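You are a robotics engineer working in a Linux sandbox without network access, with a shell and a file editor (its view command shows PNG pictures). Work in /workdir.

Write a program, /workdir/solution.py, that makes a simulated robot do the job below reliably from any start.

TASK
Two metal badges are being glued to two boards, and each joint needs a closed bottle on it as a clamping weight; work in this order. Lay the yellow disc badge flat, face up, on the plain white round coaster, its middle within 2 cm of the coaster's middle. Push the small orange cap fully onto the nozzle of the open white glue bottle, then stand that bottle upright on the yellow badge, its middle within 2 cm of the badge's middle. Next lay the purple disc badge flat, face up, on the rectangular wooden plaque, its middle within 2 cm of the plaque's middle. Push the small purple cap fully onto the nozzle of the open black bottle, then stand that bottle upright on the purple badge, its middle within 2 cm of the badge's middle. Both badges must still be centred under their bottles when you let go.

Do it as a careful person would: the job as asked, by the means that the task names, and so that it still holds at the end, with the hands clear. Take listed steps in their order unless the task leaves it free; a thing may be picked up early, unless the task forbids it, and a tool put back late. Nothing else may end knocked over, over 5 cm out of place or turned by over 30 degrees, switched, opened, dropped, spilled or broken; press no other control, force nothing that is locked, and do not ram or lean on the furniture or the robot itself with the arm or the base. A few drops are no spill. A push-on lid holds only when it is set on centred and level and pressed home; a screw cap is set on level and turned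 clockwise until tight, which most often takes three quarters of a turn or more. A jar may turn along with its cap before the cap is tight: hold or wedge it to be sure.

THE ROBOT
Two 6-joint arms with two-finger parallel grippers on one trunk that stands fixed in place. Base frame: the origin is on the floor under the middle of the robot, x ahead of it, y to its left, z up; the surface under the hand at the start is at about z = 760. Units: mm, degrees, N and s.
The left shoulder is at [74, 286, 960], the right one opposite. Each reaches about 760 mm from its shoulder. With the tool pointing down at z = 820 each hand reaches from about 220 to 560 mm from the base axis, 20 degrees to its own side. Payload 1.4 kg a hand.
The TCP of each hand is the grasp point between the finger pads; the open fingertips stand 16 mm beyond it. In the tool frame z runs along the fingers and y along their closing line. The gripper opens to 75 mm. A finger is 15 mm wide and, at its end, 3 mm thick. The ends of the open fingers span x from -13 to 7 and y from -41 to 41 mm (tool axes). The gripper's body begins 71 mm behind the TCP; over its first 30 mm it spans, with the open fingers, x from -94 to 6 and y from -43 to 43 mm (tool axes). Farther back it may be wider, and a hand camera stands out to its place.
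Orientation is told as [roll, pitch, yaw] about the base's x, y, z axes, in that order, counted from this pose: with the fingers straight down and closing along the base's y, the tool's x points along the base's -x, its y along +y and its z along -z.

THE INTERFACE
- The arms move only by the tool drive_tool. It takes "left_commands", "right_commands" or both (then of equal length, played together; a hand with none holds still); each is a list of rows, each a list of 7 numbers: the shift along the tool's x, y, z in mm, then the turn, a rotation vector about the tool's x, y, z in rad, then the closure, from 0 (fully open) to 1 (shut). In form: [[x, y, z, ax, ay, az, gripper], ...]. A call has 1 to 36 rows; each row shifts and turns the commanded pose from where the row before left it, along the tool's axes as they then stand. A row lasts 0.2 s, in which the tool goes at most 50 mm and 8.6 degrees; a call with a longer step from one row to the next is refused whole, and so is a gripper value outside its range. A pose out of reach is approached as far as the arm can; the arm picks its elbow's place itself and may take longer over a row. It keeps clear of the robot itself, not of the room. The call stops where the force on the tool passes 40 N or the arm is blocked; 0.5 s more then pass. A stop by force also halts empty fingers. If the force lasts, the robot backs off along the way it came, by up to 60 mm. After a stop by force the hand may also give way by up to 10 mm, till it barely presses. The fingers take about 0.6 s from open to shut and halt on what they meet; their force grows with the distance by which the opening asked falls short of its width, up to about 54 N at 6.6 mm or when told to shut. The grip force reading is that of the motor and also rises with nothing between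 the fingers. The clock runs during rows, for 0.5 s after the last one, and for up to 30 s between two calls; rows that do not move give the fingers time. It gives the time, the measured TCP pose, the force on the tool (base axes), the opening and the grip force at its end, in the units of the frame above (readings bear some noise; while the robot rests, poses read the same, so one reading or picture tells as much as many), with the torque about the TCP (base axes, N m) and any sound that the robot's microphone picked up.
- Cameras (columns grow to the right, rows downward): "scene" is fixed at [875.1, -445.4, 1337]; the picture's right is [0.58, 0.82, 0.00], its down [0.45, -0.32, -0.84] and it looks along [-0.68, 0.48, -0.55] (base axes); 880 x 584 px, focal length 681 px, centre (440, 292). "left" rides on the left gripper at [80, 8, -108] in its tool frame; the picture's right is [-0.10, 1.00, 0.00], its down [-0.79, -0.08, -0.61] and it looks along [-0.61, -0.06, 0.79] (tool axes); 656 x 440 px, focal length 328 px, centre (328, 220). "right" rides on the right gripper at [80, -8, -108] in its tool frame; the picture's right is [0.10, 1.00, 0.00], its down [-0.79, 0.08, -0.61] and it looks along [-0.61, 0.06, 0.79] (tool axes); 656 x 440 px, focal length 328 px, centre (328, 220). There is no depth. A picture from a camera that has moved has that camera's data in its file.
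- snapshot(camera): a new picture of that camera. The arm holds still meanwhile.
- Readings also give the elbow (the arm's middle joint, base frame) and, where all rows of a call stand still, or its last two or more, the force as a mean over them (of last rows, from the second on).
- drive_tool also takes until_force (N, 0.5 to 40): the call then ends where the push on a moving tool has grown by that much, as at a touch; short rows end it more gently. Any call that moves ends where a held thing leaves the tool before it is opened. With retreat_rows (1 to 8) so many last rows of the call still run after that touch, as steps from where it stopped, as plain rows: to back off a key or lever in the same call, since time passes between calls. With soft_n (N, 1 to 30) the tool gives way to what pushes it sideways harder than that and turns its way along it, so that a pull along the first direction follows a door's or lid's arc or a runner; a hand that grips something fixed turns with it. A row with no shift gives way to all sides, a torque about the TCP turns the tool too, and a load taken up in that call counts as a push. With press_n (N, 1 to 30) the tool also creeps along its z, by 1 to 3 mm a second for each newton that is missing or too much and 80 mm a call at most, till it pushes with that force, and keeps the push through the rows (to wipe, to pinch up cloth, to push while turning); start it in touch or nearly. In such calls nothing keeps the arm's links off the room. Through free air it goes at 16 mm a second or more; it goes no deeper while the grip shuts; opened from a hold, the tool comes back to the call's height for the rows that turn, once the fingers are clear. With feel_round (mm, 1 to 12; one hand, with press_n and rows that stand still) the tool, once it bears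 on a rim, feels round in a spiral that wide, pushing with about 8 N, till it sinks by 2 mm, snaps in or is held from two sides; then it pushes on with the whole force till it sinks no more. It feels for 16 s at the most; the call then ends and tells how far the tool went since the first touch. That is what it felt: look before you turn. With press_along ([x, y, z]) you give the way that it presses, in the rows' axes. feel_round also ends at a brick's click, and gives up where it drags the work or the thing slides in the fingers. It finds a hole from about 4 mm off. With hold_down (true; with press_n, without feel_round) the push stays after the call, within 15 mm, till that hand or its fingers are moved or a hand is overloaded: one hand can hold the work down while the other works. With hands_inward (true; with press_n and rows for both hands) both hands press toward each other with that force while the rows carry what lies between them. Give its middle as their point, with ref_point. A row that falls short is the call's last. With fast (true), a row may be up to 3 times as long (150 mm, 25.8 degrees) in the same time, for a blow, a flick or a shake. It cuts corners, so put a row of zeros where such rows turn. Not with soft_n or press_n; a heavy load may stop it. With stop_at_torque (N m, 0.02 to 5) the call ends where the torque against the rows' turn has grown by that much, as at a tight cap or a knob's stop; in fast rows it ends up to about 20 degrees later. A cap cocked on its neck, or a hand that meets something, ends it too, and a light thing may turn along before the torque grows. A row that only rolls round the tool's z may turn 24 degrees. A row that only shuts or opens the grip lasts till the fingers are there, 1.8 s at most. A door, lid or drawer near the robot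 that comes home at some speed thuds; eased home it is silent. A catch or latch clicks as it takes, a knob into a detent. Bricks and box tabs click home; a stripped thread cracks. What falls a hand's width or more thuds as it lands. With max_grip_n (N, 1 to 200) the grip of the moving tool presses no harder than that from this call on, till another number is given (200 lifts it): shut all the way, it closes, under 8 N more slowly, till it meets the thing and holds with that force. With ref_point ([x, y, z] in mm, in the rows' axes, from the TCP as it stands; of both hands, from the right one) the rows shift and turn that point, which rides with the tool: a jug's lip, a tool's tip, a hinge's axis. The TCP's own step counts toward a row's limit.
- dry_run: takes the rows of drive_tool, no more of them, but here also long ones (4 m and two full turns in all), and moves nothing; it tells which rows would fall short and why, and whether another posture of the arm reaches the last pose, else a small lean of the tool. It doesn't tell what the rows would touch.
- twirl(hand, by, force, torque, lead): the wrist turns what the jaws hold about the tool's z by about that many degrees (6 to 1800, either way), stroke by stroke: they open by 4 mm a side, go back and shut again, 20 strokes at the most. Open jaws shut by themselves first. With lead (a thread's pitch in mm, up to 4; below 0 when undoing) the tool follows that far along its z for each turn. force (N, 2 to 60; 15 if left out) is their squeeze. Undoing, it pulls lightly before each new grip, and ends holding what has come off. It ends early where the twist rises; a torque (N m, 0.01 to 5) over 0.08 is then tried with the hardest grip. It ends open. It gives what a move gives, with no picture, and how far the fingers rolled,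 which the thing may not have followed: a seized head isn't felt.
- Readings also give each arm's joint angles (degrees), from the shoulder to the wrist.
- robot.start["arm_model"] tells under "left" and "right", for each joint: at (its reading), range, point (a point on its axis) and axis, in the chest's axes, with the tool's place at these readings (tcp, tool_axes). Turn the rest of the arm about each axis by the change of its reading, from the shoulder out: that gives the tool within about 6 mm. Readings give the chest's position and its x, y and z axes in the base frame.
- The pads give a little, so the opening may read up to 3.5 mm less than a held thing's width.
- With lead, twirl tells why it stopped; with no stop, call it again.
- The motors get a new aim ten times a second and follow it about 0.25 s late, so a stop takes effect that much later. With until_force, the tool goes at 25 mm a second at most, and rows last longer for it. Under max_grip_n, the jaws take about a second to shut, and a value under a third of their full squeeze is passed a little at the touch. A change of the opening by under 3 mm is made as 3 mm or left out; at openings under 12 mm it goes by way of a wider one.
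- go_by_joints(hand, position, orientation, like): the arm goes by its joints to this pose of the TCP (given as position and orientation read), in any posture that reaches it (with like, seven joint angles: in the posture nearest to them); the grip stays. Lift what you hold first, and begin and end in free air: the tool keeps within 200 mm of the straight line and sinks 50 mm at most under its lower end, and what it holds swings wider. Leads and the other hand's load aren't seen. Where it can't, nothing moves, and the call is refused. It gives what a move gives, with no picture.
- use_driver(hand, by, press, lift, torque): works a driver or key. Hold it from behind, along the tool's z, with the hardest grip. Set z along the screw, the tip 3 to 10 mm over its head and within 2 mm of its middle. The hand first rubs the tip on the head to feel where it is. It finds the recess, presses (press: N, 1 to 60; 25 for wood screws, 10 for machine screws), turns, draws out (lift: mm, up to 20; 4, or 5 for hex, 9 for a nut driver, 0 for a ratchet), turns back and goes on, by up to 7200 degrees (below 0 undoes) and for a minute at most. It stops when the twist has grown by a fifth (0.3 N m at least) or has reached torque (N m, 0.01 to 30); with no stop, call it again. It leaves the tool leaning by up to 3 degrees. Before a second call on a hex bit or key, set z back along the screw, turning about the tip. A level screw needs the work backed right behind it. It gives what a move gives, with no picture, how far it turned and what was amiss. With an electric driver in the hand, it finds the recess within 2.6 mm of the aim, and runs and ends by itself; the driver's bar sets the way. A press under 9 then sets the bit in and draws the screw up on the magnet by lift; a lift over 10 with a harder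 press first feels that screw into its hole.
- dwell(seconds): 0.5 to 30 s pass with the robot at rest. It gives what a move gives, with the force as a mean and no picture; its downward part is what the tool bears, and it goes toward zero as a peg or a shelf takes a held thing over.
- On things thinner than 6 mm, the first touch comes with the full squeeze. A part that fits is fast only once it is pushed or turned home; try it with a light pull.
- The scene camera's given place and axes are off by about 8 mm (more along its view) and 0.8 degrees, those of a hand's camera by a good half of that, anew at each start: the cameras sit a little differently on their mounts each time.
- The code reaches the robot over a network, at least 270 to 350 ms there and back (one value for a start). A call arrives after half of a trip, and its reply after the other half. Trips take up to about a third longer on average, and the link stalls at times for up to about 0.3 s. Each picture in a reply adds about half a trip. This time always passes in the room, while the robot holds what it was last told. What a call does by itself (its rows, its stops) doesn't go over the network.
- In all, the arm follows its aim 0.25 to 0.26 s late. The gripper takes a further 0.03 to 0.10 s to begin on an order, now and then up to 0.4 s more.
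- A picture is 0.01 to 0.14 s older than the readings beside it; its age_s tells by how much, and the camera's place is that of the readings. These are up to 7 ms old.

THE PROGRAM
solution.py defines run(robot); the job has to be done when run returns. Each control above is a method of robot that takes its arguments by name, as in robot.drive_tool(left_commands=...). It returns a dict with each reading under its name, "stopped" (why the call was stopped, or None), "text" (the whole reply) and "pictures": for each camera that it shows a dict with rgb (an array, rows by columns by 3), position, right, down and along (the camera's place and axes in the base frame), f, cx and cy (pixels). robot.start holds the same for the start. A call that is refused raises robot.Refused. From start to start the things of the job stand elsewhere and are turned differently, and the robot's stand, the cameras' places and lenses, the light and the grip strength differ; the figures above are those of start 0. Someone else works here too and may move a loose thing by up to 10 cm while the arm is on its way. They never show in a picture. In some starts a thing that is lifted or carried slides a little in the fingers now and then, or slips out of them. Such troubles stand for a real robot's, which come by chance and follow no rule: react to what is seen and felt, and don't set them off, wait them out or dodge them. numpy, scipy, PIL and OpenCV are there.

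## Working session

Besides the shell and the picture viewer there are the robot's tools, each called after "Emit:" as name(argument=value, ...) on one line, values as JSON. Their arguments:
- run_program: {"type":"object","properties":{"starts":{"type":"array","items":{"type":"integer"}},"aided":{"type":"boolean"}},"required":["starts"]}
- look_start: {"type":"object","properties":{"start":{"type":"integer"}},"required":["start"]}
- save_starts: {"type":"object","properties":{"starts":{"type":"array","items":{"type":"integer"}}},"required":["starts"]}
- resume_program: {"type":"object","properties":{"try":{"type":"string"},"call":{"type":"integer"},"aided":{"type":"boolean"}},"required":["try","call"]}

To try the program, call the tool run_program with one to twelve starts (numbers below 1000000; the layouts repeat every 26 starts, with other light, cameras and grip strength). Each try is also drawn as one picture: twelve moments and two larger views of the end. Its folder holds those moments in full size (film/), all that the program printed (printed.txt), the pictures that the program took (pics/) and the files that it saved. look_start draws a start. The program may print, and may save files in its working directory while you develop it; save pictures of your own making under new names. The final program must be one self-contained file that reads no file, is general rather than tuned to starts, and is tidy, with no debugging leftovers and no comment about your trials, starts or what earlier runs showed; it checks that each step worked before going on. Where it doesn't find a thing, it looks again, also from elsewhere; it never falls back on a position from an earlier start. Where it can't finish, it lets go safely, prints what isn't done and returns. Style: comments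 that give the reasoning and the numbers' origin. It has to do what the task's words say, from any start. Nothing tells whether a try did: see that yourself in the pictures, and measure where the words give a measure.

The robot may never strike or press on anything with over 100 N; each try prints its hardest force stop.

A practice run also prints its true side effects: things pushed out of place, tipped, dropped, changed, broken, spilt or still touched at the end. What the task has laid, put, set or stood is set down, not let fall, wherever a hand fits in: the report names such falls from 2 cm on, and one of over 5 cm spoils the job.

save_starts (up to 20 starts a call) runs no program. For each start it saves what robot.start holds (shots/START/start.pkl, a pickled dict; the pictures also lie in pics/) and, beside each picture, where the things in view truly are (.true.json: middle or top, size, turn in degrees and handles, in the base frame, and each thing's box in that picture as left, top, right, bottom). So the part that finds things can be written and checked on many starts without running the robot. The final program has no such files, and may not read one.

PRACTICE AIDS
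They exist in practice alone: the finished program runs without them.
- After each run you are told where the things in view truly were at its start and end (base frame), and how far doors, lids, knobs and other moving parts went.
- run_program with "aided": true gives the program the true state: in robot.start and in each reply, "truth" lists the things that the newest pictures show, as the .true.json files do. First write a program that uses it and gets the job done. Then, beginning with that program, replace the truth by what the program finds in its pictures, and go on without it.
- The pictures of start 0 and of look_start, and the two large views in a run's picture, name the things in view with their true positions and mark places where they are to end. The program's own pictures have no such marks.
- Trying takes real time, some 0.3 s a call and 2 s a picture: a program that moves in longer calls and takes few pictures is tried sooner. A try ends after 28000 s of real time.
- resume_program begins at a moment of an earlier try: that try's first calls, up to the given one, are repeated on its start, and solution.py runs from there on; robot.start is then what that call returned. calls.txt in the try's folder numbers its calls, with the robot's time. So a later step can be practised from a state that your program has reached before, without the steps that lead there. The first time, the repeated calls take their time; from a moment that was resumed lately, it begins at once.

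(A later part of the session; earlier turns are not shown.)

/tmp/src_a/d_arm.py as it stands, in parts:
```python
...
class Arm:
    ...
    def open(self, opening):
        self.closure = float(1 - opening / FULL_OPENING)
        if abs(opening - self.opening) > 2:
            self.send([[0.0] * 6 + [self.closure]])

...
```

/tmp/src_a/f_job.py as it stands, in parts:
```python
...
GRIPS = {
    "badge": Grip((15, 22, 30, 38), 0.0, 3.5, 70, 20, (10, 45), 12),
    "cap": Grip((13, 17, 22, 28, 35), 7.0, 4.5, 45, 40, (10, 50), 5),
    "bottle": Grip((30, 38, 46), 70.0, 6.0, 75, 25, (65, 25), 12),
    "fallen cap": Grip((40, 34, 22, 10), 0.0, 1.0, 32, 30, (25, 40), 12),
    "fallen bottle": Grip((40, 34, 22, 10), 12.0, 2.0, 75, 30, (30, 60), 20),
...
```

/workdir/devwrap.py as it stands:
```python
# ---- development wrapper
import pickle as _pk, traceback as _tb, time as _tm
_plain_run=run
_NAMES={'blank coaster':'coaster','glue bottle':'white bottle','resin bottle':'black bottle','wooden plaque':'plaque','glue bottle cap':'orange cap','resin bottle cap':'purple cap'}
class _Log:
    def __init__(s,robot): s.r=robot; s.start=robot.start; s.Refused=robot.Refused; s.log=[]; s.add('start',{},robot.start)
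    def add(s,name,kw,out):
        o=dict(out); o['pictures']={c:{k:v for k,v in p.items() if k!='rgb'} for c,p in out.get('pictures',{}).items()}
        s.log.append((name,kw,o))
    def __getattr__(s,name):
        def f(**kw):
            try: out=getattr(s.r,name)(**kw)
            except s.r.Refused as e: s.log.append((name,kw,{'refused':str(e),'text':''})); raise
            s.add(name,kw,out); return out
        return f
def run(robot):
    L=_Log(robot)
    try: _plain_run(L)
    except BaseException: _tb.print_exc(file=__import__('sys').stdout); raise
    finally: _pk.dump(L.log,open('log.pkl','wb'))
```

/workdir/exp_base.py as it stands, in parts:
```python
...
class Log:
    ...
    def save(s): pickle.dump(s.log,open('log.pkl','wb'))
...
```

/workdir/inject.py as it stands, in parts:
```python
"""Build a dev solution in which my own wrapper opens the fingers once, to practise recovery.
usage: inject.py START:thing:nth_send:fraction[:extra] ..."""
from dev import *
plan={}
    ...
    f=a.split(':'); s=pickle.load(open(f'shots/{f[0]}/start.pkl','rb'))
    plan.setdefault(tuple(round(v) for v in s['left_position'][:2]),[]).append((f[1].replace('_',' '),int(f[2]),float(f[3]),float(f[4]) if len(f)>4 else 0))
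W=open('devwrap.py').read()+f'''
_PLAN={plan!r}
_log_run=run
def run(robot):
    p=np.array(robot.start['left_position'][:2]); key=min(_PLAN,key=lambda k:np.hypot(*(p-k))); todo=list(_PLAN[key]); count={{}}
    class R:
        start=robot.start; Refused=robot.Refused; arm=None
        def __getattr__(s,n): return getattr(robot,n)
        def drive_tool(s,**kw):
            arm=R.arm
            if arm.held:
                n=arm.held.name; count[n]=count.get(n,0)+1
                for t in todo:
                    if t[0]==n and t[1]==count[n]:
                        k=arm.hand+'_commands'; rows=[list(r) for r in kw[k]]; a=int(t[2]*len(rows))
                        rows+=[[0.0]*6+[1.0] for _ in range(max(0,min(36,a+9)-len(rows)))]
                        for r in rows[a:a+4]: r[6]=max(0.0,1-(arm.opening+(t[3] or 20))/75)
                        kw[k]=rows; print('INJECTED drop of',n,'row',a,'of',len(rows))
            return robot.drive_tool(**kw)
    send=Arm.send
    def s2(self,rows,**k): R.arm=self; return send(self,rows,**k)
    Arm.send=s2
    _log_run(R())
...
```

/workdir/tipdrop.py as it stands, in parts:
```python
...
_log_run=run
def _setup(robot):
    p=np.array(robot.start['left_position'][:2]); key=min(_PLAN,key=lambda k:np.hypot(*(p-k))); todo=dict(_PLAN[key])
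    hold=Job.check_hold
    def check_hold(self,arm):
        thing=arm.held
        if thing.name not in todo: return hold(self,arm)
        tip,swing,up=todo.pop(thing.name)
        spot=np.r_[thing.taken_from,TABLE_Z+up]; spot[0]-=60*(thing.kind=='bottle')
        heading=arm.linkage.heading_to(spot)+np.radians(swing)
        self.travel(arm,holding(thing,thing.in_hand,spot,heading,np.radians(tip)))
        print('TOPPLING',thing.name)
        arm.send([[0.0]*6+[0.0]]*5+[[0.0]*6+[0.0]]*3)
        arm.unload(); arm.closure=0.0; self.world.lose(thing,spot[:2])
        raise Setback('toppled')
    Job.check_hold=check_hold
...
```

```bash
cd /workdir && python3 - <<'E'
s=open('inject.py').read()
s=s.replace("""    plan.setdefault(""","""    if f[1]=='lean':
        plan.setdefault(tuple(round(v) for v in s['left_position'][:2]),[]).append(('lean',0,tuple(map(int,f[2:])),0)); continue
    plan.setdefault(""")
s=s.replace("""def run(robot):
    p=""","""def _setup(robot):
    p=np.array(robot.start['left_position'][:2]); key=min(_PLAN,key=lambda k:np.hypot(*(p-k)))
    for t in _PLAN[key]:
        if t[0]=='lean':
            for kind,lean in zip(('badge','cap','bottle'),t[2]):
                g=GRIPS[kind]; GRIPS[kind]=g._replace(leans=(lean,)+tuple(sorted(g.leans,key=lambda x:abs(x-lean))[1:]))
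def run(robot):
    _setup(robot)
    p=""")
open('inject.py','w').write(s)
E
python3 inject.py 12:lean:38:35:46 13:lean:30:28:38 14:lean:22:22:46 15:lean:30:35:38 16:orange_cap:3:0 17:purple_cap:3:0.5 18:purple_cap:4:0 19:black_bottle:2:0.8 20:black_bottle:3:0.5 21:white_bottle:3:0.3 22:yellow_badge:2:0.9 23:purple_badge:3:0 | cut -c1-100; python3 lint.py
```

```text
{(284, 430): [('lean', 0, (38, 35, 46), 0)], (252, 471): [('lean', 0, (30, 28, 38), 0)], (294, 159):
unused import time
unused name _NAMES 1813
attrs never read set()
unused local run start
unused local run Refused
unused arg __getattr__ s
unused arg drive_tool s
```

Emit:
run_program(starts=[12,13,14,15,16,17,18,19,20,21,22,23], aided=true)

```text
start 12: the program ran to its end; ended at 269 s after 158 calls; force stops 0; side effects: none; picture: runs/038_start12/film.png
truly, at the start (base frame, mm): badge blank middle [460.0, 70.0, 763.0], turned -90.0 degrees; blank coaster middle [550.0, 30.0, 762.0], turned -90.0 degrees; glue bottle middle [550.0, 150.0, 832.0], turned -90.0 degrees; badge blank middle [450.0, -220.0, 763.0], turned -90.0 degrees; wooden plaque middle [550.0, -170.0, 767.0], turned -90.0 degrees; resin bottle middle [550.0, -310.0, 832.0], turned -90.0 degrees; glue bottle cap middle [450.0, -110.0, 773.0], turned -90.0 degrees; resin bottle cap middle [450.0, -30.0, 773.0], turned -90.0 degrees; mailer box middle [550.0, 530.0, 790.0], turned -90.0 degrees; mailer lid middle [658.0, 530.0, 913.0], turned to 105.0 degrees (shut 0.0, open 115.0)
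truly, at the end (base frame, mm): badge blank middle [555.0, 28.0, 767.0], turned -71.0 degrees; blank coaster middle [550.0, 30.0, 762.0], turned -90.0 degrees; glue bottle middle [555.0, 29.0, 842.0], turned -102.0 degrees; badge blank middle [550.0, -170.0, 777.0], turned -87.0 degrees; wooden plaque middle [550.0, -170.0, 767.0], turned -90.0 degrees; resin bottle middle [552.0, -168.0, 852.0], turned -74.0 degrees; resin bottle cap middle [553.0, -168.0, 916.0], turned -110.0 degrees
truly, parts that move: mailer lid turns from 0 (shut) to 115 (open) degrees: 105 at the start, 105 to 105 on the way, 105 at the end; flamingo pencil pouch zip slider slides from 0 (shut) to 209 (open) mm: 0 at the start, 0 to 0 on the way, 0 at the end; flamingo pencil pouch flap turns from 0 (shut) to 40 (open) degrees: -0 at the start, -0 to -0 on the way, -0 at the end
Bringing the yellow badge to the coaster.
Bringing the orange cap to the white bottle.
Bringing the white bottle to the yellow badge.
Bringing the purple badge to the plaque.
Bringing the purple cap to the black bottle.
Bringing the black bottle to the purple badge.
Done: both badges are centred on their boards, each under its closed bottle.

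start 13: the program ran to its end; ended at 252 s after 147 calls; force stops 0; side effects: none; picture: runs/038_start13/film.png
truly, at the start (base frame, mm): badge blank middle [410.0, 170.0, 763.0], turned -90.0 degrees; blank coaster middle [500.0, 130.0, 762.0], turned -90.0 degrees; glue bottle middle [500.0, 250.0, 832.0], turned -90.0 degrees; badge blank middle [400.0, -120.0, 763.0], turned -90.0 degrees; wooden plaque middle [500.0, -70.0, 767.0], turned -90.0 degrees; resin bottle middle [500.0, -210.0, 832.0], turned -90.0 degrees; glue bottle cap middle [400.0, -10.0, 773.0], turned -90.0 degrees; resin bottle cap middle [400.0, 70.0, 773.0], turned -90.0 degrees; mailer box middle [500.0, 630.0, 790.0], turned -90.0 degrees; mailer lid middle [608.0, 630.0, 913.0], turned to 105.0 degrees (shut 0.0, open 115.0)
truly, at the end (base frame, mm): badge blank middle [502.0, 129.0, 767.0], turned -90.0 degrees; blank coaster middle [500.0, 130.0, 762.0], turned -90.0 degrees; glue bottle middle [503.0, 128.0, 842.0], turned -104.0 degrees; badge blank middle [502.0, -69.0, 777.0], turned -91.0 degrees; wooden plaque middle [500.0, -70.0, 767.0], turned -90.0 degrees; resin bottle middle [502.0, -68.0, 852.0], turned -74.0 degrees; glue bottle cap middle [503.0, 128.0, 905.0], turned -69.0 degrees; mailer box middle [500.0, 630.0, 790.0], turned -90.0 degrees; resin bottle cap middle [502.0, -68.0, 916.0], turned -109.0 degrees; mailer lid middle [608.0, 630.0, 913.0], turned to 105.0 degrees (shut 0.0, open 115.0); order card middle [620.0, 360.0, 760.0], turned -86.0 degrees
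truly, parts that move: mailer lid turns from 0 (shut) to 115 (open) degrees: 105 at the start, 105 to 105 on the way, 105 at the end; flamingo pencil pouch zip slider slides from 0 (shut) to 209 (open) mm: 0 at the start, 0 to 0 on the way, 0 at the end; flamingo pencil pouch flap turns from 0 (shut) to 40 (open) degrees: -0 at the start, -0 to -0 on the way, -0 at the end
Bringing the yellow badge to the coaster.
Bringing the orange cap to the white bottle.
Bringing the white bottle to the yellow badge.
Bringing the purple badge to the plaque.
Bringing the purple cap to the black bottle.
Bringing the black bottle to the purple badge.
Done: both badges are centred on their boards, each under its closed bottle.

start 14: the program ran to its end; ended at 310 s after 177 calls; force stops 0; side effects: none; picture: runs/038_start14/film.png
truly, at the start (base frame, mm): badge blank middle [410.0, 220.0, 763.0], turned -90.0 degrees; blank coaster middle [500.0, 180.0, 762.0], turned -90.0 degrees; glue bottle middle [500.0, 300.0, 832.0], turned -90.0 degrees; badge blank middle [400.0, -70.0, 763.0], turned -90.0 degrees; wooden plaque middle [500.0, -20.0, 767.0], turned -90.0 degrees; resin bottle middle [500.0, -160.0, 832.0], turned -90.0 degrees; resin bottle cap middle [400.0, 120.0, 773.0], turned -90.0 degrees; glue bottle cap middle [400.0, 40.0, 773.0], turned -90.0 degrees
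truly, at the end (base frame, mm): badge blank middle [500.0, 179.0, 767.0], turned -79.0 degrees; blank coaster middle [500.0, 180.0, 762.0], turned -90.0 degrees; glue bottle middle [501.0, 179.0, 842.0], turned -105.0 degrees; badge blank middle [501.0, -15.0, 777.0], turned -80.0 degrees; wooden plaque middle [500.0, -20.0, 767.0], turned -90.0 degrees; resin bottle middle [503.0, -14.0, 852.0], turned -73.0 degrees; glue bottle cap middle [501.0, 179.0, 905.0], turned -68.0 degrees
truly, parts that move: flamingo pencil pouch zip slider slides from 0 (shut) to 209 (open) mm: 0 at the start, 0 to 0 on the way, 0 at the end; flamingo pencil pouch flap turns from 0 (shut) to 40 (open) degrees: -0 at the start, -0 to -0 on the way, -0 at the end; mailer lid turns from 0 (shut) to 115 (open) degrees: 105 at the start, 105 to 105 on the way, 105 at the end
Bringing the yellow badge to the coaster.
Bringing the orange cap to the white bottle.
Bringing the white bottle to the yellow badge.
Bringing the purple badge to the plaque.
Setback: the purple badge has slipped out of the fingers.
Bringing the purple cap to the black bottle.
Bringing the black bottle to the purple badge.
Setback: the purple badge does not show where it should be.
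Bringing the black bottle to the purple badge.
Setback: the purple badge does not show where it should be.
Bringing the black bottle to the purple badge.
Done: both badges are centred on their boards, each under its closed bottle.

start 15: the program ran to its end; ended at 296 s after 166 calls; force stops 0; side effects: none; picture: runs/038_start15/film.png
truly, at the start (base frame, mm): badge blank middle [410.0, 170.0, 763.0], turned -90.0 degrees; blank coaster middle [500.0, 130.0, 762.0], turned -90.0 degrees; glue bottle middle [500.0, 250.0, 832.0], turned -90.0 degrees; badge blank middle [400.0, -120.0, 763.0], turned -90.0 degrees; wooden plaque middle [500.0, -70.0, 767.0], turned -90.0 degrees; resin bottle middle [500.0, -210.0, 832.0], turned -90.0 degrees; resin bottle cap middle [400.0, 70.0, 773.0], turned -90.0 degrees; glue bottle cap middle [400.0, -10.0, 773.0], turned -90.0 degrees
truly, at the end (base frame, mm): badge blank middle [503.0, 127.0, 767.0], turned -80.0 degrees; blank coaster middle [500.0, 130.0, 762.0], turned -90.0 degrees; glue bottle middle [505.0, 127.0, 842.0], turned -104.0 degrees; wooden plaque middle [500.0, -70.0, 767.0], turned -90.0 degrees; resin bottle middle [502.0, -69.0, 852.0], turned -74.0 degrees; glue bottle cap middle [505.0, 127.0, 905.0], turned -72.0 degrees; resin bottle cap middle [502.0, -69.0, 916.0], turned -110.0 degrees; order card middle [620.0, 360.0, 760.0], turned -86.0 degrees
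truly, parts that move: flamingo pencil pouch zip slider slides from 0 (shut) to 209 (open) mm: 0 at the start, 0 to 0 on the way, 0 at the end; flamingo pencil pouch flap turns from 0 (shut) to 40 (open) degrees: -0 at the start, -0 to -0 on the way, -0 at the end; mailer lid turns from 0 (shut) to 115 (open) degrees: 105 at the start, 105 to 105 on the way, 105 at the end
Bringing the yellow badge to the coaster.
Setback: the yellow badge has slipped out of the fingers.
Bringing the yellow badge to the coaster.
Bringing the orange cap to the white bottle.
Bringing the white bottle to the yellow badge.
Bringing the purple badge to the plaque.
Bringing the purple cap to the black bottle.
Bringing the black bottle to the purple badge.
Done: both badges are centred on their boards, each under its closed bottle.

start 16: the program ran to its end; ended at 272 s after 153 calls; force stops 0; side effects: none; picture: runs/038_start16/film.png
truly, at the start (base frame, mm): badge blank middle [410.0, 220.0, 763.0], turned -90.0 degrees; blank coaster middle [500.0, 180.0, 762.0], turned -90.0 degrees; glue bottle middle [500.0, 300.0, 832.0], turned -90.0 degrees; badge blank middle [400.0, -70.0, 763.0], turned -90.0 degrees; wooden plaque middle [500.0, -20.0, 767.0], turned -90.0 degrees; resin bottle middle [500.0, -160.0, 832.0], turned -90.0 degrees; resin bottle cap middle [400.0, 120.0, 773.0], turned -90.0 degrees; glue bottle cap middle [400.0, 40.0, 773.0], turned -90.0 degrees
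truly, at the end (base frame, mm): badge blank middle [507.0, 178.0, 767.0], turned -114.0 degrees; blank coaster middle [500.0, 180.0, 762.0], turned -90.0 degrees; glue bottle middle [500.0, 300.0, 832.0], turned -90.0 degrees; badge blank middle [400.0, -70.0, 763.0], turned -90.0 degrees; wooden plaque middle [500.0, -20.0, 767.0], turned -90.0 degrees; resin bottle middle [500.0, -160.0, 832.0], turned -90.0 degrees; glue bottle cap middle [500.0, 300.0, 897.0], turned -43.0 degrees; resin bottle cap middle [400.0, 120.0, 773.0], turned -90.0 degrees; order card middle [620.0, 410.0, 760.0], turned -86.0 degrees; mailer box middle [500.0, 680.0, 790.0], turned -90.0 degrees
truly, parts that move: flamingo pencil pouch zip slider slides from 0 (shut) to 209 (open) mm: 0 at the start, 0 to 0 on the way, 0 at the end; mailer lid turns from 0 (shut) to 115 (open) degrees: 105 at the start, 105 to 105 on the way, 105 at the end; flamingo pencil pouch flap turns from 0 (shut) to 40 (open) degrees: -0 at the start, -0 to -0 on the way, -0 at the end; postal scale tare button slides from 0 (shut) to 2 (open) mm: -0 at the start, -0 to -0 on the way, -0 at the end
Bringing the yellow badge to the coaster.
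Setback: the yellow badge has been moved.
Bringing the yellow badge to the coaster.
Bringing the orange cap to the white bottle.
INJECTED drop of orange cap row 0 of 9
Setback: the orange cap has slipped out of the fingers.
Giving up: the orange cap is nowhere to be seen.
Not done: the orange cap is not on the white bottle.
Not done: the white bottle is not on the yellow badge.
Not done: the purple badge is not on the plaque.
Not done: the purple cap is not on the black bottle.
Not done: the black bottle is not on the purple badge.

start 17: the program ran to its end; ended at 642 s after 418 calls; force stops 0; side effects: resin/cap tipped; picture: runs/038_start17/film.png
truly, at the start (base frame, mm): badge blank middle [410.0, 120.0, 763.0], turned -90.0 degrees; blank coaster middle [500.0, 80.0, 762.0], turned -90.0 degrees; glue bottle middle [500.0, 200.0, 832.0], turned -90.0 degrees; badge blank middle [400.0, -170.0, 763.0], turned -90.0 degrees; wooden plaque middle [500.0, -120.0, 767.0], turned -90.0 degrees; resin bottle middle [500.0, -260.0, 832.0], turned -90.0 degrees; glue bottle cap middle [400.0, -60.0, 773.0], turned -90.0 degrees; resin bottle cap middle [400.0, 20.0, 773.0], turned -90.0 degrees; mailer box middle [500.0, 580.0, 790.0], turned -90.0 degrees; mailer lid middle [608.0, 580.0, 913.0], turned to 105.0 degrees (shut 0.0, open 115.0)
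truly, at the end (base frame, mm): badge blank middle [502.0, 82.0, 767.0], turned -89.0 degrees; blank coaster middle [501.0, 82.0, 762.0], turned -90.0 degrees; glue bottle middle [503.0, 81.0, 842.0], turned -104.0 degrees; badge blank middle [501.0, -119.0, 777.0], turned -89.0 degrees; wooden plaque middle [500.0, -120.0, 767.0], turned -90.0 degrees; resin bottle middle [500.0, -260.0, 832.0], turned -90.0 degrees; mailer box middle [500.0, 580.0, 790.0], turned -90.0 degrees; mailer lid middle [608.0, 580.0, 913.0], turned to 105.0 degrees (shut 0.0, open 115.0); resin bottle cap middle [441.0, -123.0, 768.0], turned -169.0 degrees; glue bottle cap middle [504.0, 81.0, 905.0], turned -71.0 degrees; order card middle [620.0, 310.0, 760.0], turned -86.0 degrees
truly, parts that move: mailer lid turns from 0 (shut) to 115 (open) degrees: 105 at the start, 105 to 105 on the way, 105 at the end; flamingo pencil pouch zip slider slides from 0 (shut) to 209 (open) mm: 0 at the start, 0 to 0 on the way, 0 at the end; flamingo pencil pouch flap turns from 0 (shut) to 40 (open) degrees: -0 at the start, -0 to -0 on the way, -0 at the end
Bringing the yellow badge to the coaster.
Bringing the orange cap to the white bottle.
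Bringing the white bottle to the yellow badge.
Bringing the purple badge to the plaque.
Bringing the purple cap to the black bottle.
INJECTED drop of purple cap row 2 of 11
Setback: the purple cap has slipped out of the fingers.
Setting the purple cap right.
Setback: the purple cap lies where no hand can take it.
Setting the purple cap right.
Setback: the purple cap lies where no hand can take it.
Setting the purple cap right.
Setback: the purple cap lies where no hand can take it.
Setting the purple cap right.
Setback: the purple cap lies where no hand can take it.
Setting the purple cap right.
Setback: the purple cap lies where no hand can take it.
Setting the purple cap right.
Setback: the purple cap lies where no hand can take it.
Setting the purple cap right.
Setback: the purple cap lies where no hand can take it.
Setting the purple cap right.
Setback: the purple cap lies where no hand can take it.
Setting the purple cap right.
Setback: the purple cap lies where no hand can take it.
Setting the purple cap right.
Setback: the purple cap lies where no hand can take it.
Setting the purple cap right.
Setback: the purple cap lies where no hand can take it.
Not done: the purple cap is not on the black bottle.
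Not done: the black bottle is not on the purple badge.

start 18: the program ran to its end; ended at 380 s after 223 calls; force stops 0; side effects: none; picture: runs/038_start18/film.png
truly, at the start (base frame, mm): badge blank middle [360.0, 170.0, 763.0], turned -90.0 degrees; blank coaster middle [450.0, 130.0, 762.0], turned -90.0 degrees; glue bottle middle [450.0, 250.0, 832.0], turned -90.0 degrees; badge blank middle [350.0, -120.0, 763.0], turned -90.0 degrees; wooden plaque middle [450.0, -70.0, 767.0], turned -90.0 degrees; resin bottle middle [450.0, -210.0, 832.0], turned -90.0 degrees; resin bottle cap middle [350.0, 70.0, 773.0], turned -90.0 degrees; glue bottle cap middle [350.0, -10.0, 773.0], turned -90.0 degrees; order card middle [570.0, 360.0, 760.0], turned -86.0 degrees
truly, at the end (base frame, mm): blank coaster middle [450.0, 130.0, 762.0], turned -90.0 degrees; glue bottle middle [452.0, 132.0, 842.0], turned -106.0 degrees; badge blank middle [449.0, -70.0, 777.0], turned -91.0 degrees; wooden plaque middle [450.0, -70.0, 767.0], turned -90.0 degrees; resin bottle middle [450.0, -210.0, 832.0], turned -90.0 degrees; resin bottle cap middle [450.0, -210.0, 897.0], turned -142.0 degrees; glue bottle cap middle [452.0, 132.0, 905.0], turned -67.0 degrees; mailer box middle [450.0, 630.0, 790.0], turned -90.0 degrees; mailer lid middle [558.0, 630.0, 913.0], turned to 105.0 degrees (shut 0.0, open 115.0); order card middle [570.0, 360.0, 760.0], turned -86.0 degrees
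truly, parts that move: flamingo pencil pouch zip slider slides from 0 (shut) to 209 (open) mm: 0 at the start, 0 to 0 on the way, 0 at the end; flamingo pencil pouch flap turns from 0 (shut) to 40 (open) degrees: -0 at the start, -0 to -0 on the way, -0 at the end; mailer lid turns from 0 (shut) to 115 (open) degrees: 105 at the start, 105 to 105 on the way, 105 at the end; mesh zip pouch flap turns from 0 (shut) to 40 (open) degrees: -0 at the start, -0 to -0 on the way, -0 at the end
Bringing the yellow badge to the coaster.
Setback: the yellow badge has been moved.
Bringing the yellow badge to the coaster.
Bringing the orange cap to the white bottle.
Bringing the white bottle to the yellow badge.
Bringing the purple badge to the plaque.
Bringing the purple cap to the black bottle.
INJECTED drop of purple cap row 0 of 9
Setback: the purple cap has slipped out of the fingers.
Giving up: the purple cap is nowhere to be seen.
Not done: the purple cap is not on the black bottle.
Not done: the black bottle is not on the purple badge.

start 19: the program ran to its end; ended at 264 s after 157 calls; force stops 0; side effects: none; picture: runs/038_start19/film.png
truly, at the start (base frame, mm): badge blank middle [410.0, 170.0, 763.0], turned -90.0 degrees; blank coaster middle [500.0, 130.0, 762.0], turned -90.0 degrees; glue bottle middle [500.0, 250.0, 832.0], turned -90.0 degrees; badge blank middle [400.0, -120.0, 763.0], turned -90.0 degrees; wooden plaque middle [500.0, -70.0, 767.0], turned -90.0 degrees; resin bottle middle [500.0, -210.0, 832.0], turned -90.0 degrees; glue bottle cap middle [400.0, -10.0, 773.0], turned -90.0 degrees; resin bottle cap middle [400.0, 70.0, 773.0], turned -90.0 degrees; mailer box middle [500.0, 630.0, 790.0], turned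 -90.0 degrees; mailer lid middle [608.0, 630.0, 913.0], turned to 105.0 degrees (shut 0.0, open 115.0)
truly, at the end (base frame, mm): badge blank middle [500.0, 129.0, 767.0], turned -91.0 degrees; blank coaster middle [500.0, 130.0, 762.0], turned -90.0 degrees; glue bottle middle [501.0, 128.0, 842.0], turned -105.0 degrees; badge blank middle [499.0, -70.0, 777.0], turned -90.0 degrees; wooden plaque middle [500.0, -70.0, 767.0], turned -90.0 degrees; resin bottle middle [498.0, -71.0, 852.0], turned -66.0 degrees; glue bottle cap middle [501.0, 128.0, 905.0], turned -69.0 degrees; resin bottle cap middle [498.0, -71.0, 916.0], turned -89.0 degrees; order card middle [620.0, 360.0, 760.0], turned -86.0 degrees
truly, parts that move: mailer lid turns from 0 (shut) to 115 (open) degrees: 105 at the start, 105 to 105 on the way, 105 at the end; flamingo pencil pouch zip slider slides from 0 (shut) to 209 (open) mm: 0 at the start, 0 to 0 on the way, 0 at the end; flamingo pencil pouch flap turns from 0 (shut) to 40 (open) degrees: -0 at the start, -0 to -0 on the way, -0 at the end
Bringing the yellow badge to the coaster.
Bringing the orange cap to the white bottle.
Bringing the white bottle to the yellow badge.
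Bringing the purple badge to the plaque.
Bringing the purple cap to the black bottle.
Bringing the black bottle to the purple badge.
INJECTED drop of black bottle row 7 of 16
Setback: the black bottle has slipped out of the fingers.
Bringing the black bottle to the purple badge.
Done: both badges are centred on their boards, each under its closed bottle.

start 20: the program ran to its end; ended at 259 s after 148 calls; force stops 0; side effects: none; picture: runs/038_start20/film.png
truly, at the start (base frame, mm): badge blank middle [360.0, 170.0, 763.0], turned -90.0 degrees; blank coaster middle [450.0, 130.0, 762.0], turned -90.0 degrees; glue bottle middle [450.0, 250.0, 832.0], turned -90.0 degrees; badge blank middle [350.0, -120.0, 763.0], turned -90.0 degrees; wooden plaque middle [450.0, -70.0, 767.0], turned -90.0 degrees; resin bottle middle [450.0, -210.0, 832.0], turned -90.0 degrees; resin bottle cap middle [350.0, 70.0, 773.0], turned -90.0 degrees; glue bottle cap middle [350.0, -10.0, 773.0], turned -90.0 degrees; order card middle [570.0, 360.0, 760.0], turned -86.0 degrees
truly, at the end (base frame, mm): badge blank middle [451.0, 129.0, 767.0], turned -90.0 degrees; blank coaster middle [450.0, 130.0, 762.0], turned -90.0 degrees; glue bottle middle [452.0, 127.0, 842.0], turned -107.0 degrees; badge blank middle [450.0, -69.0, 777.0], turned -91.0 degrees; wooden plaque middle [450.0, -70.0, 767.0], turned -90.0 degrees; resin bottle middle [451.0, -70.0, 852.0], turned -72.0 degrees; glue bottle cap middle [452.0, 126.0, 905.0], turned -66.0 degrees; mailer box middle [450.0, 630.0, 790.0], turned -90.0 degrees; order card middle [570.0, 360.0, 760.0], turned -86.0 degrees; resin bottle cap middle [451.0, -70.0, 916.0], turned -98.0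 degrees
truly, parts that move: flamingo pencil pouch zip slider slides from 0 (shut) to 209 (open) mm: 0 at the start, 0 to 0 on the way, 0 at the end; flamingo pencil pouch flap turns from 0 (shut) to 40 (open) degrees: -0 at the start, -0 to -0 on the way, -0 at the end; mailer lid turns from 0 (shut) to 115 (open) degrees: 105 at the start, 105 to 105 on the way, 105 at the end
Bringing the yellow badge to the coaster.
Bringing the orange cap to the white bottle.
Bringing the white bottle to the yellow badge.
Bringing the purple badge to the plaque.
Bringing the purple cap to the black bottle.
Bringing the black bottle to the purple badge.
INJECTED drop of black bottle row 2 of 11
Done: both badges are centred on their boards, each under its closed bottle.

start 21: the program ran to its end; ended at 361 s after 213 calls; force stops 0; side effects: none; picture: runs/038_start21/film.png
truly, at the start (base frame, mm): badge blank middle [410.0, 220.0, 763.0], turned -90.0 degrees; blank coaster middle [500.0, 180.0, 762.0], turned -90.0 degrees; glue bottle middle [500.0, 300.0, 832.0], turned -90.0 degrees; badge blank middle [400.0, -70.0, 763.0], turned -90.0 degrees; wooden plaque middle [500.0, -20.0, 767.0], turned -90.0 degrees; resin bottle middle [500.0, -160.0, 832.0], turned -90.0 degrees; resin bottle cap middle [400.0, 120.0, 773.0], turned -90.0 degrees; glue bottle cap middle [400.0, 40.0, 773.0], turned -90.0 degrees
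truly, at the end (base frame, mm): badge blank middle [500.0, 179.0, 767.0], turned 91.0 degrees; blank coaster middle [500.0, 180.0, 762.0], turned -90.0 degrees; glue bottle middle [501.0, 178.0, 842.0], turned -150.0 degrees; wooden plaque middle [500.0, -20.0, 767.0], turned -90.0 degrees; resin bottle middle [501.0, -21.0, 852.0], turned -75.0 degrees; glue bottle cap middle [501.0, 178.0, 905.0], turned -113.0 degrees; mailer box middle [500.0, 680.0, 790.0], turned -90.0 degrees; order card middle [620.0, 410.0, 760.0], turned -86.0 degrees; mailer lid middle [608.0, 680.0, 913.0], turned to 105.0 degrees (shut 0.0, open 115.0); resin bottle cap middle [501.0, -21.0, 916.0], turned -108.0 degrees
truly, parts that move: flamingo pencil pouch zip slider slides from 0 (shut) to 209 (open) mm: 0 at the start, 0 to 0 on the way, 0 at the end; flamingo pencil pouch flap turns from 0 (shut) to 40 (open) degrees: -0 at the start, -0 to -0 on the way, -0 at the end; mailer lid turns from 0 (shut) to 115 (open) degrees: 105 at the start, 105 to 105 on the way, 105 at the end
Bringing the yellow badge to the coaster.
Bringing the orange cap to the white bottle.
Bringing the white bottle to the yellow badge.
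INJECTED drop of white bottle row 1 of 10
Setback: the white bottle has slipped out of the fingers.
Moving the white bottle aside.
Bringing the yellow badge to the coaster.
Bringing the white bottle to the yellow badge.
Bringing the purple badge to the plaque.
Bringing the purple cap to the black bottle.
Bringing the black bottle to the purple badge.
Done: both badges are centred on their boards, each under its closed bottle.

start 22: the program ran to its end; ended at 246 s after 145 calls; force stops 0; side effects: none; picture: runs/038_start22/film.png
truly, at the start (base frame, mm): badge blank middle [360.0, 270.0, 763.0], turned -90.0 degrees; blank coaster middle [450.0, 230.0, 762.0], turned -90.0 degrees; glue bottle middle [450.0, 350.0, 832.0], turned -90.0 degrees; badge blank middle [350.0, -20.0, 763.0], turned -90.0 degrees; wooden plaque middle [450.0, 30.0, 767.0], turned -90.0 degrees; resin bottle middle [450.0, -110.0, 832.0], turned -90.0 degrees; resin bottle cap middle [350.0, 170.0, 773.0], turned -90.0 degrees; glue bottle cap middle [350.0, 90.0, 773.0], turned -90.0 degrees; flamingo pencil pouch flap middle [640.0, -78.0, 773.0], turned to -0.0 degrees (shut 0.0, open 40.0); gem painting kit middle [717.0, -139.0, 770.0], turned -90.0 degrees; mesh zip pouch flap middle [783.0, -278.0, 765.0], turned to -0.0 degrees (shut 0.0, open 40.0); mesh zip pouch middle [784.0, -276.0, 763.0], turned -90.0 degrees; order card middle [570.0, 460.0, 760.0], turned -86.0 degrees; satin pouch middle [761.0, -120.0, 762.0], turned -90.0 degrees; mesh zip pouch zip slider middle [803.0, -375.0, 768.0], slid to 0.0 (shut 0.0, open 181.0); postal scale middle [610.0, -660.0, 769.0], turned -90.0 degrees
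truly, at the end (base frame, mm): badge blank middle [446.0, 233.0, 767.0], turned -71.0 degrees; blank coaster middle [450.0, 230.0, 762.0], turned -90.0 degrees; glue bottle middle [445.0, 233.0, 842.0], turned -108.0 degrees; badge blank middle [451.0, 30.0, 777.0], turned -82.0 degrees; wooden plaque middle [450.0, 30.0, 767.0], turned -90.0 degrees; resin bottle middle [450.0, 31.0, 852.0], turned -80.0 degrees; glue bottle cap middle [445.0, 233.0, 905.0], turned -64.0 degrees; order card middle [570.0, 460.0, 760.0], turned -86.0 degrees; resin bottle cap middle [450.0, 31.0, 916.0], turned -113.0 degrees; mailer lid middle [558.0, 730.0, 913.0], turned to 105.0 degrees (shut 0.0, open 115.0); mailer box middle [450.0, 730.0, 790.0], turned -90.0 degrees
truly, parts that move: flamingo pencil pouch flap turns from 0 (shut) to 40 (open) degrees: -0 at the start, -0 to -0 on the way, -0 at the end; mesh zip pouch flap turns from 0 (shut) to 40 (open) degrees: -0 at the start, -0 to -0 on the way, -0 at the end; mesh zip pouch zip slider slides from 0 (shut) to 181 (open) mm: 0 at the start, 0 to 0 on the way, 0 at the end; flamingo pencil pouch zip slider slides from 0 (shut) to 209 (open) mm: 0 at the start, 0 to 0 on the way, 0 at the end; mailer lid turns from 0 (shut) to 115 (open) degrees: 105 at the start, 105 to 105 on the way, 105 at the end
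Bringing the yellow badge to the coaster.
INJECTED drop of yellow badge row 6 of 15
Setback: the yellow badge has slipped out of the fingers.
Bringing the orange cap to the white bottle.
Bringing the white bottle to the yellow badge.
Bringing the purple badge to the plaque.
Bringing the purple cap to the black bottle.
Bringing the black bottle to the purple badge.
Done: both badges are centred on their boards, each under its closed bottle.

start 23: the program ran to its end; ended at 262 s after 155 calls; force stops 0; side effects: none; picture: runs/038_start23/film.png
truly, at the start (base frame, mm): badge blank middle [360.0, 220.0, 763.0], turned -90.0 degrees; blank coaster middle [450.0, 180.0, 762.0], turned -90.0 degrees; glue bottle middle [450.0, 300.0, 832.0], turned -90.0 degrees; badge blank middle [350.0, -70.0, 763.0], turned -90.0 degrees; wooden plaque middle [450.0, -20.0, 767.0], turned -90.0 degrees; resin bottle middle [450.0, -160.0, 832.0], turned -90.0 degrees; glue bottle cap middle [350.0, 40.0, 773.0], turned -90.0 degrees; resin bottle cap middle [350.0, 120.0, 773.0], turned -90.0 degrees; order card middle [570.0, 410.0, 760.0], turned -86.0 degrees
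truly, at the end (base frame, mm): badge blank middle [450.0, 179.0, 767.0], turned -80.0 degrees; blank coaster middle [450.0, 180.0, 762.0], turned -90.0 degrees; glue bottle middle [451.0, 177.0, 842.0], turned -107.0 degrees; wooden plaque middle [450.0, -20.0, 767.0], turned -90.0 degrees; resin bottle middle [451.0, -19.0, 852.0], turned -74.0 degrees; glue bottle cap middle [451.0, 177.0, 905.0], turned -67.0 degrees; order card middle [570.0, 410.0, 760.0], turned -86.0 degrees; resin bottle cap middle [450.0, -18.0, 916.0], turned -98.0 degrees
truly, parts that move: flamingo pencil pouch zip slider slides from 0 (shut) to 209 (open) mm: 0 at the start, 0 to 0 on the way, 0 at the end; flamingo pencil pouch flap turns from 0 (shut) to 40 (open) degrees: -0 at the start, -0 to -0 on the way, -0 at the end; mailer lid turns from 0 (shut) to 115 (open) degrees: 105 at the start, 105 to 105 on the way, 105 at the end
Bringing the yellow badge to the coaster.
Bringing the orange cap to the white bottle.
Bringing the white bottle to the yellow badge.
Bringing the purple badge to the plaque.
INJECTED drop of purple badge row 0 of 9
Setback: the purple badge has slipped out of the fingers.
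Bringing the purple cap to the black bottle.
Bringing the black bottle to the purple badge.
Done: both badges are centred on their boards, each under its closed bottle.
```

```bash
cd /workdir && python3 replay.py 38:14 2>&1 | cut -c1-250 | awk '/Bringing the purple badge/{f=1} f' | head -24; echo ...; python3 replay.py 38:14 2>&1 | cut -c1-200 | grep -B3 "does not show" ; echo; python3 replay.py 38:15 2>&1 | cut -c1-250 | sed -n 4,24p
```

```text
Bringing the purple badge to the plaque.
 69 l t117 n10 take/park/go_to_outlook/travel/move tcp [ 287.2  404.6 1020.8] miss [ 0.6 -1.2  0.8] [ 0.1 -0.2  0.3] F [-5.  -3.3 -4.6] w 74.6
 70 r t118 n1 take/open tcp [ 291.5 -404.8 1020.4] went [ 1.6 -1.3  1.6] F [ 0.  -0.2  0.2] w 70.0
 71 r t121 n12 take/travel/move tcp [387.7 -73.1 821. ] miss [-1.6 -1.  -0.8] [-0.2  0.2 -0. ] F [-2.8 -2.8  0.7] w 70.0
 72 LOOK right take/see/glance err [ 2.4  0.8 -1.8 -0.1  1.2 -1.9] pcp[1.1 3.9] pbe[0.7 5.6] pe[-0.9  4.2] 
 73 r t124 n4 take/move tcp [396.4 -68.1 779.7] miss [-1.7 -1.8 -1.1] [-0.5  0.4 -0. ] F [-2.3 -3.5  0.6] w 70.0
 74 LOOK right take/glance err [ 1.8  0.5 -1.5 -0.2  1.3 -2. ] pcp[0.9 3.6] pbe[0.  5.5] 
 75 r t127 n2 take/lower/move tcp [397.4 -66.4 777.1] miss [ 0.1 -0.1  2.2] [-0.3  0.3 -0.1] F [-1.  -2.   3.3] w 69.8
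 76 r t128 n2 take/relax tcp [397.9 -67.2 777.3] went [ 0.5 -0.8  0.3] F [-1.4  0.5 -0.4] w 70.0
 77 r t132 n3 take/shut tcp [397.8 -67.  777.3] went [-0.1  0.2 -0. ] F [ 0.5  0.1 -0.1] w 37.1
 78 r t133 n4 take/move tcp [397.6 -68.4 798. ] miss [-0.2 -1.4 -1.4] [-0.2  0.2 -0.1] F [ 0.  -0.2 -2.5] w 37.1
 79 LOOK right take err [ 0.3  1.1 -1.4 -0.2  1.4 -1.9] pcp[1.2 3.8] pe[-1.4  3.6]  HELD err [-0.1  5.3  0.6] tilt true 0 est 0.6 NOFIT
 80 LOOK scene  err [ 5.5 -0.2  0.9  0.3 -0.  -0.8] wbe[0.9 2.9] bbe[-1.3  5.4] pcp[0.9 3.9] cr[1.1 3.2] pe[-0.8  3.5] 
 81 r t138 n10 <genexpr>/set_down/travel/move tcp [494.1 -18.6 815.1] miss [-2.  -0.1 -1.4] [-0.2  0.1  0.4] F [-6.3 -2.8  0. ] w 37.1
 82 LOOK right <genexpr>/set_down/see/glance err [-0.4  0.5 -2.3  0.1  1.  -1.7] wbe[0.6 2.6] pcp[0.7 3.6] cr[0.9 3. ] pe[-1.3  3.4]  HELD err [-0.6  4.3 -0.7] tilt true 0 est 0.2 NOFIT
 83 r t141 n5 <genexpr>/set_down/move tcp [494.2 -17.8 799.4] miss [-0.9  1.1  0.5] [-0.1  0.4  0.2] F [-1.3 -0.5 -1.5] w 24.4 stopped in row 5 (right hand): the held thing left the tool; the commanded pose is now the measured one
Setback: the purple badge has slipped out of the fingers.
 84 r t143 n1 recover/open tcp [492.4 -17.2 799.1] went [-1.8  0.6 -0.3] F [-0.6 -0.4 -0.1] w 32.2
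 85 r t145 n5 recover/move tcp [493.3 -17.2 843.8] miss [ 1.  -0.   4.7] [ 0.1 -0.3 -0.1] F [-5.  -3.7 -1.4] w 32.2
 86 r t146 n1 recover/open tcp [494.4 -16.  849.7] went [1.  1.2 6. ] F [-0.1 -0.4 -1.1] w 75.0
 87 LOOK right recover err [ 0.6 -1.1 -2.7 -0.1  1.  -2. ] pcp[0.7 3.6] pbe[-0.6  3.3] cr[1.  2.9] pe[-1.1  3.5] 
 88 LOOK scene recover err [ 5.6 -0.6  1.2  0.4 -0.  -0.9] wbe[0.8 2.5] pcp[0.6 3.6] pbe[-0.6  3.4] cr[0.9 2.9] pe[-1.1  3.2] 
Bringing the purple cap to the black bottle.
 89 r t154 n1 take/open tcp [495.3 -17.2 848.1] went [ 0.3  0.2 -0.9] F [ 4.7  2.9 -0.4] w 45.0
...
130 l t236 n9 <genexpr>/set_down/travel/move tcp [456.3 -44.1 898. ] miss [ 2.3 -1.2  2.9] [-0.1  0.   0. ] F [ 3.2 -3.9 -2.3] w 47.3
131 LOOK left <genexpr>/set_down/see/glance err [-0.1 -1.3  2.3  2.8 -3.5 -2.1]   HELD err [2.2 3.  1.2] tilt true 0 est 0.0 NOFIT
132 LOOK left <genexpr>/set_down/see/glance err [-0.1 -1.3  2.3  2.8 -3.5 -2.1]   HELD err [2.1 2.1 1.2] tilt true 0 est 0.1 NOFIT
Setback: the purple badge does not show where it should be.
--
136 l t243 n1 <genexpr>/set_down/travel/move tcp [452.4 -42.9 896.3] miss [-1.5  0.   1.2] [0.2 0.3 0.2] F [ 4.5 -3.1 -3.2] w 47.3
137 LOOK left <genexpr>/set_down/see/glance err [-0.2 -1.4  2.3  2.8 -3.5 -2.2]   HELD err [0.2 0.4 1.4] tilt true 1 est 0.4 NOFIT
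138 LOOK left <genexpr>/set_down/see/glance err [-0.2 -1.4  2.3  2.8 -3.5 -2.2]   HELD err [0.2 0.4 1.5] tilt true 1 est 0.4 NOFIT
Setback: the purple badge does not show where it should be.

Bringing the yellow badge to the coaster.
  1 r t4 n9 take/park/go_to_outlook/travel/move tcp [ 283.8 -405.3 1018.2] miss [-2.6  0.1 -1.8] [-0.1  0.5  0.2] F [-0.9  1.5 -1.5] w 74.9
  2 l t5 n1 take/open tcp [ 303.9  137.1 1014.8] went [ 0.   0.1 -0. ] F [ 0.3 -0.2  0.1] w 70.1
  3 l t8 n7 take/travel/move tcp [394.3 177.5 820.4] miss [-3.6  0.8 -1.3] [ 0.1  0.2 -0.1] F [-1.5 -0.5  2.7] w 70.1
  4 LOOK left take/see/glance err [ 1.8  0.2  3.4 -0.1 -1.5  0.5] bbe[6.3 2.4] ocp[4.5 1.9] pcp[3.8 1.9] ybe[3.1 1.6] cr[3.5 2.3] 
  5 l t11 n5 take/move tcp [405.4 173.9 778.7] miss [-2.5  0.3 -1.9] [0.2 0.5 0. ] F [-3.   0.9  2.3] w 70.1
  6 LOOK left take/glance err [ 3.4 -0.2  2.8 -0.2 -1.4  0.6] bbe[7.7 2. ] ocp[5.6 1.8] pcp[4.6 1.6] ybe[3.4 0.8] cr[3.8 1.9] 
  7 l t14 n6 take/settle/move tcp [407.7 173.4 780.6] miss [-0.5  0.6 -0.1] [0.  0.3 0.1] F [-0.1  0.   2.2] w 70.1
  8 l t15 n2 take/lower/move tcp [407.3 173.1 776.9] miss [-0.9  0.3  2.2] [ 0.2  0.5 -0.1] F [-3.3  1.   5.4] w 70.1
  9 l t16 n2 take/relax tcp [407.2 173.4 777.1] went [-0.1  0.3  0.2] F [0.9 0.3 0. ] w 70.1
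 10 l t20 n3 take/shut tcp [407.4 173.5 777.2] went [0.2 0.1 0.1] F [-0.1 -0.1  0.4] w 36.5
 11 l t23 n5 take/move tcp [408.2 173.3 792.8] miss [ 0.8 -0.2 -6.4] [ 0.  -0.1 -0. ] F [-0.1 -0.1  0.9] w 2.6 stopped in row 3 (left hand): the held thing left the tool; the commanded pose is now the measured one
Setback: the yellow badge has slipped out of the fingers.
 12 l t24 n1 recover/open tcp [408.  172.9 792.9] went [-0.2 -0.4  0.1] F [ 0.5 -0.1 -0.3] w 10.9
 13 l t26 n5 recover/move tcp [407.3 172.6 832.8] miss [-0.7 -0.2 -0.1] [-0.1  0.2 -0.1] F [ 0.3 -0.1 -4. ] w 10.9
 14 l t28 n1 recover/open tcp [407.8 172.5 834. ] went [ 0.5 -0.1  1.2] F [ 1.   0.1 -2.2] w 74.9
 15 LOOK left recover err [ 2.9  1.2  2.7 -0.2 -1.4  0.8] wbe[3.2 2.1] bbe[7.7 2.2] ocp[5.5 1.8] pcp[4.6 1.7] ybe[4.2 1.5] pbe[6.7 1.5] cr[4.2 2.2] 
 16 LOOK scene recover err [-2.1 -2.7 -4.  -0.6  0.9 -0.1] bbe[7.2 2.2] ocp[5.4 1.6] pcp[4.5 1.5] ybe[4.1 1.7] pbe[6.4 1.6] cr[4.2 2.2] pe[5.5 2. ] 
Bringing the yellow badge to the coaster.
 17 l t31 n1 take/open tcp [407.7 173.9 834.6] went [ 0.2 -0.5  0.6] F [ 0.5  0.3 -1.8] w 69.1
 18 l t33 n5 take/travel/move tcp [411.8 176.8 820.3] miss [-1.   0.8 -1.3] [ 0.   0.4 -0.1] F [-3.   0.5  0.4] w 69.1
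```

```bash
cd /workdir && python3 replay.py 38:14 2>&1 | cut -c1-170 | sed -n '/^130 /,$p' | head -32; python3 replay.py 38:14 -q 131 143 >/dev/null 2>&1; python3 -c "
from PIL import Image
im=Image.open('/workdir/pics/v.png'); im.resize((im.width//2,im.height//2)).save('/workdir/pics/v.png')"
```

```text
130 l t236 n9 <genexpr>/set_down/travel/move tcp [456.3 -44.1 898. ] miss [ 2.3 -1.2  2.9] [-0.1  0.   0. ] F [ 3.2 -3.9 -2.3] w 47.3
131 LOOK left <genexpr>/set_down/see/glance err [-0.1 -1.3  2.3  2.8 -3.5 -2.1]   HELD err [2.2 3.  1.2] tilt true 0 est 0.0 NOFIT
132 LOOK left <genexpr>/set_down/see/glance err [-0.1 -1.3  2.3  2.8 -3.5 -2.1]   HELD err [2.1 2.1 1.2] tilt true 0 est 0.1 NOFIT
Setback: the purple badge does not show where it should be.
133 LOOK left recover err [-0.1 -1.3  2.3  2.8 -3.5 -2.1]   HELD err [2.1 2.2 1.2] tilt true 0 est 0.1 NOFIT UNKNOWN ['purple badge']
134 LOOK scene recover err [ 6.7 -3.   1.4  0.4  0.  -0.9] wbe[1.1 0.2] pbe[-0.6  1.2] cr[1.1 0.6] pe[-1.1  0.8] 
Bringing the black bottle to the purple badge.
135 LOOK scene  err [ 6.9 -3.1  1.4  0.4  0.  -0.9] wbe[1.1 0.1] pbe[-0.6  1.1] cr[1.  0.6] pe[-1.2  0.7] 
136 l t243 n1 <genexpr>/set_down/travel/move tcp [452.4 -42.9 896.3] miss [-1.5  0.   1.2] [0.2 0.3 0.2] F [ 4.5 -3.1 -3.2] w 47.3
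137 LOOK left <genexpr>/set_down/see/glance err [-0.2 -1.4  2.3  2.8 -3.5 -2.2]   HELD err [0.2 0.4 1.4] tilt true 1 est 0.4 NOFIT
138 LOOK left <genexpr>/set_down/see/glance err [-0.2 -1.4  2.3  2.8 -3.5 -2.2]   HELD err [0.2 0.4 1.5] tilt true 1 est 0.4 NOFIT
Setback: the purple badge does not show where it should be.
139 LOOK left recover err [-0.2 -1.4  2.3  2.8 -3.5 -2.2]   HELD err [0.1 0.4 1.5] tilt true 1 est 0.3 NOFIT UNKNOWN ['purple badge']
140 LOOK scene recover err [ 7.1 -3.2  1.4  0.4  0.  -1. ] wbe[1.1 0. ] pbe[-0.6  0.9] cr[1.1 0.5] pe[-1.2  0.7] 
141 l t251 n7 put_aside/<genexpr>/set_down/travel/move tcp [371.5   2.6 875.2] miss [-0.9 -0.1 -0. ] [ 0.1  0.1 -0.2] F [ 3.1 -3.5 -2.9] w 47.3
142 LOOK left put_aside/<genexpr>/set_down err [-0.2  0.4  3.2  2.9 -2.9 -2.3]   HELD err [0.1 1.8 0.5] tilt true 1 est 0.2 NOFIT
143 l t255 n4 put_aside/<genexpr>/set_down/lower/move tcp [372.5   3.7 866.7] miss [ 0.2  1.  -1.6] [0.  0.2 0.3] F [-1.8  1.7  0.4] w 47.3
144 l t256 n2 put_aside/<genexpr>/set_down/lower/move tcp [371.4   2.3 861. ] miss [-1.  -0.4 -1.3] [ 0.2  0.4 -0. ] F [ 1.4 -0.4 -0.1] w 47.3
145 l t258 n2 put_aside/<genexpr>/set_down/lower/move tcp [372.6   4.1 856.1] miss [ 0.2  1.4 -1.1] [0.1 0.2 0.1] F [-0.5 -0.6  1. ] w 47.3
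146 l t259 n2 put_aside/<genexpr>/set_down/lower/move tcp [371.2   2.8 851.4] miss [-1.2  0.1 -0.9] [ 0.2  0.2 -0. ] F [0.  0.1 0.6] w 47.3
147 l t260 n1 put_aside/<genexpr>/set_down/lower/move tcp [373.3   2.  850.6] miss [ 1.  -0.7  2.3] [-0.3 -0.2  0.1] F [-0.2  0.1  1.5] w 47.3
148 l t261 n1 put_aside/<genexpr>/set_down/relax tcp [372.8   1.9 850.7] went [-0.5 -0.1  0.1] F [-1.4  0.8 -0.7] w 47.3
149 l t262 n1 put_aside/<genexpr>/set_down/open tcp [373.2   2.2 850.7] went [ 0.4  0.3 -0. ] F [-0.7  0.4 -1.4] w 75.0
150 l t264 n5 put_aside/<genexpr>/set_down/move tcp [314.   18.6 878.5] miss [ 2.3 -4.6  2.9] [-0.7 -0.5 -0.1] F [ 4.2 -3.7 -1.7] w 75.0
151 LOOK left put_aside/<genexpr>/set_down err [ 0.   0.3  4.2  3.1 -3.1 -2.2] wbe[1.4 0.2] bbe[-0.2  1.6] cr[1.4 0.7] pe[-0.9  0.6] 
Bringing the black bottle to the purple badge.
152 l t268 n12 take/park/go_to_outlook/travel/move tcp [ 287.1  402.1 1018. ] miss [ 0.5 -3.7 -2. ] [ 0.1 -0.4  0.5] F [-2.5 -2.  -2. ] w 75.0
153 r t270 n1 take/open tcp [ 286.7 -405.4 1024.4] went [ 0.1 -0.   1.7] F [ 0.6 -0.3 -0.2] w 75.0
154 r t274 n15 take/travel/move tcp [346.7 -72.9 870.1] miss [-2.7 -0.  -0.3] [-0.2  0.5 -0.1] F [-4.9 -3.5 -0.5] w 75.0
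155 LOOK right take/see/glance err [ 1.8 -0.8 -1.7 -0.4  1.9 -1.7] wbe[1.7 0.4] bbe[1.5 2.6] pbe[-1.2  0. ](0.85) pe[-0.2  1.3] 
156 r t276 n5 take/move tcp [375.  -13.4 843.3] miss [-1.6 -1.3 -2.1] [-0.3  0.4  0. ] F [-3.3 -3.2  0.5] w 75.0
157 LOOK right take/glance err [ 1.9 -3.1 -2.8 -0.6  1.8 -1.7] bbe[1.6 3. ] pbe[-0.6  0.2] pe[-0.9  1.1] 
```

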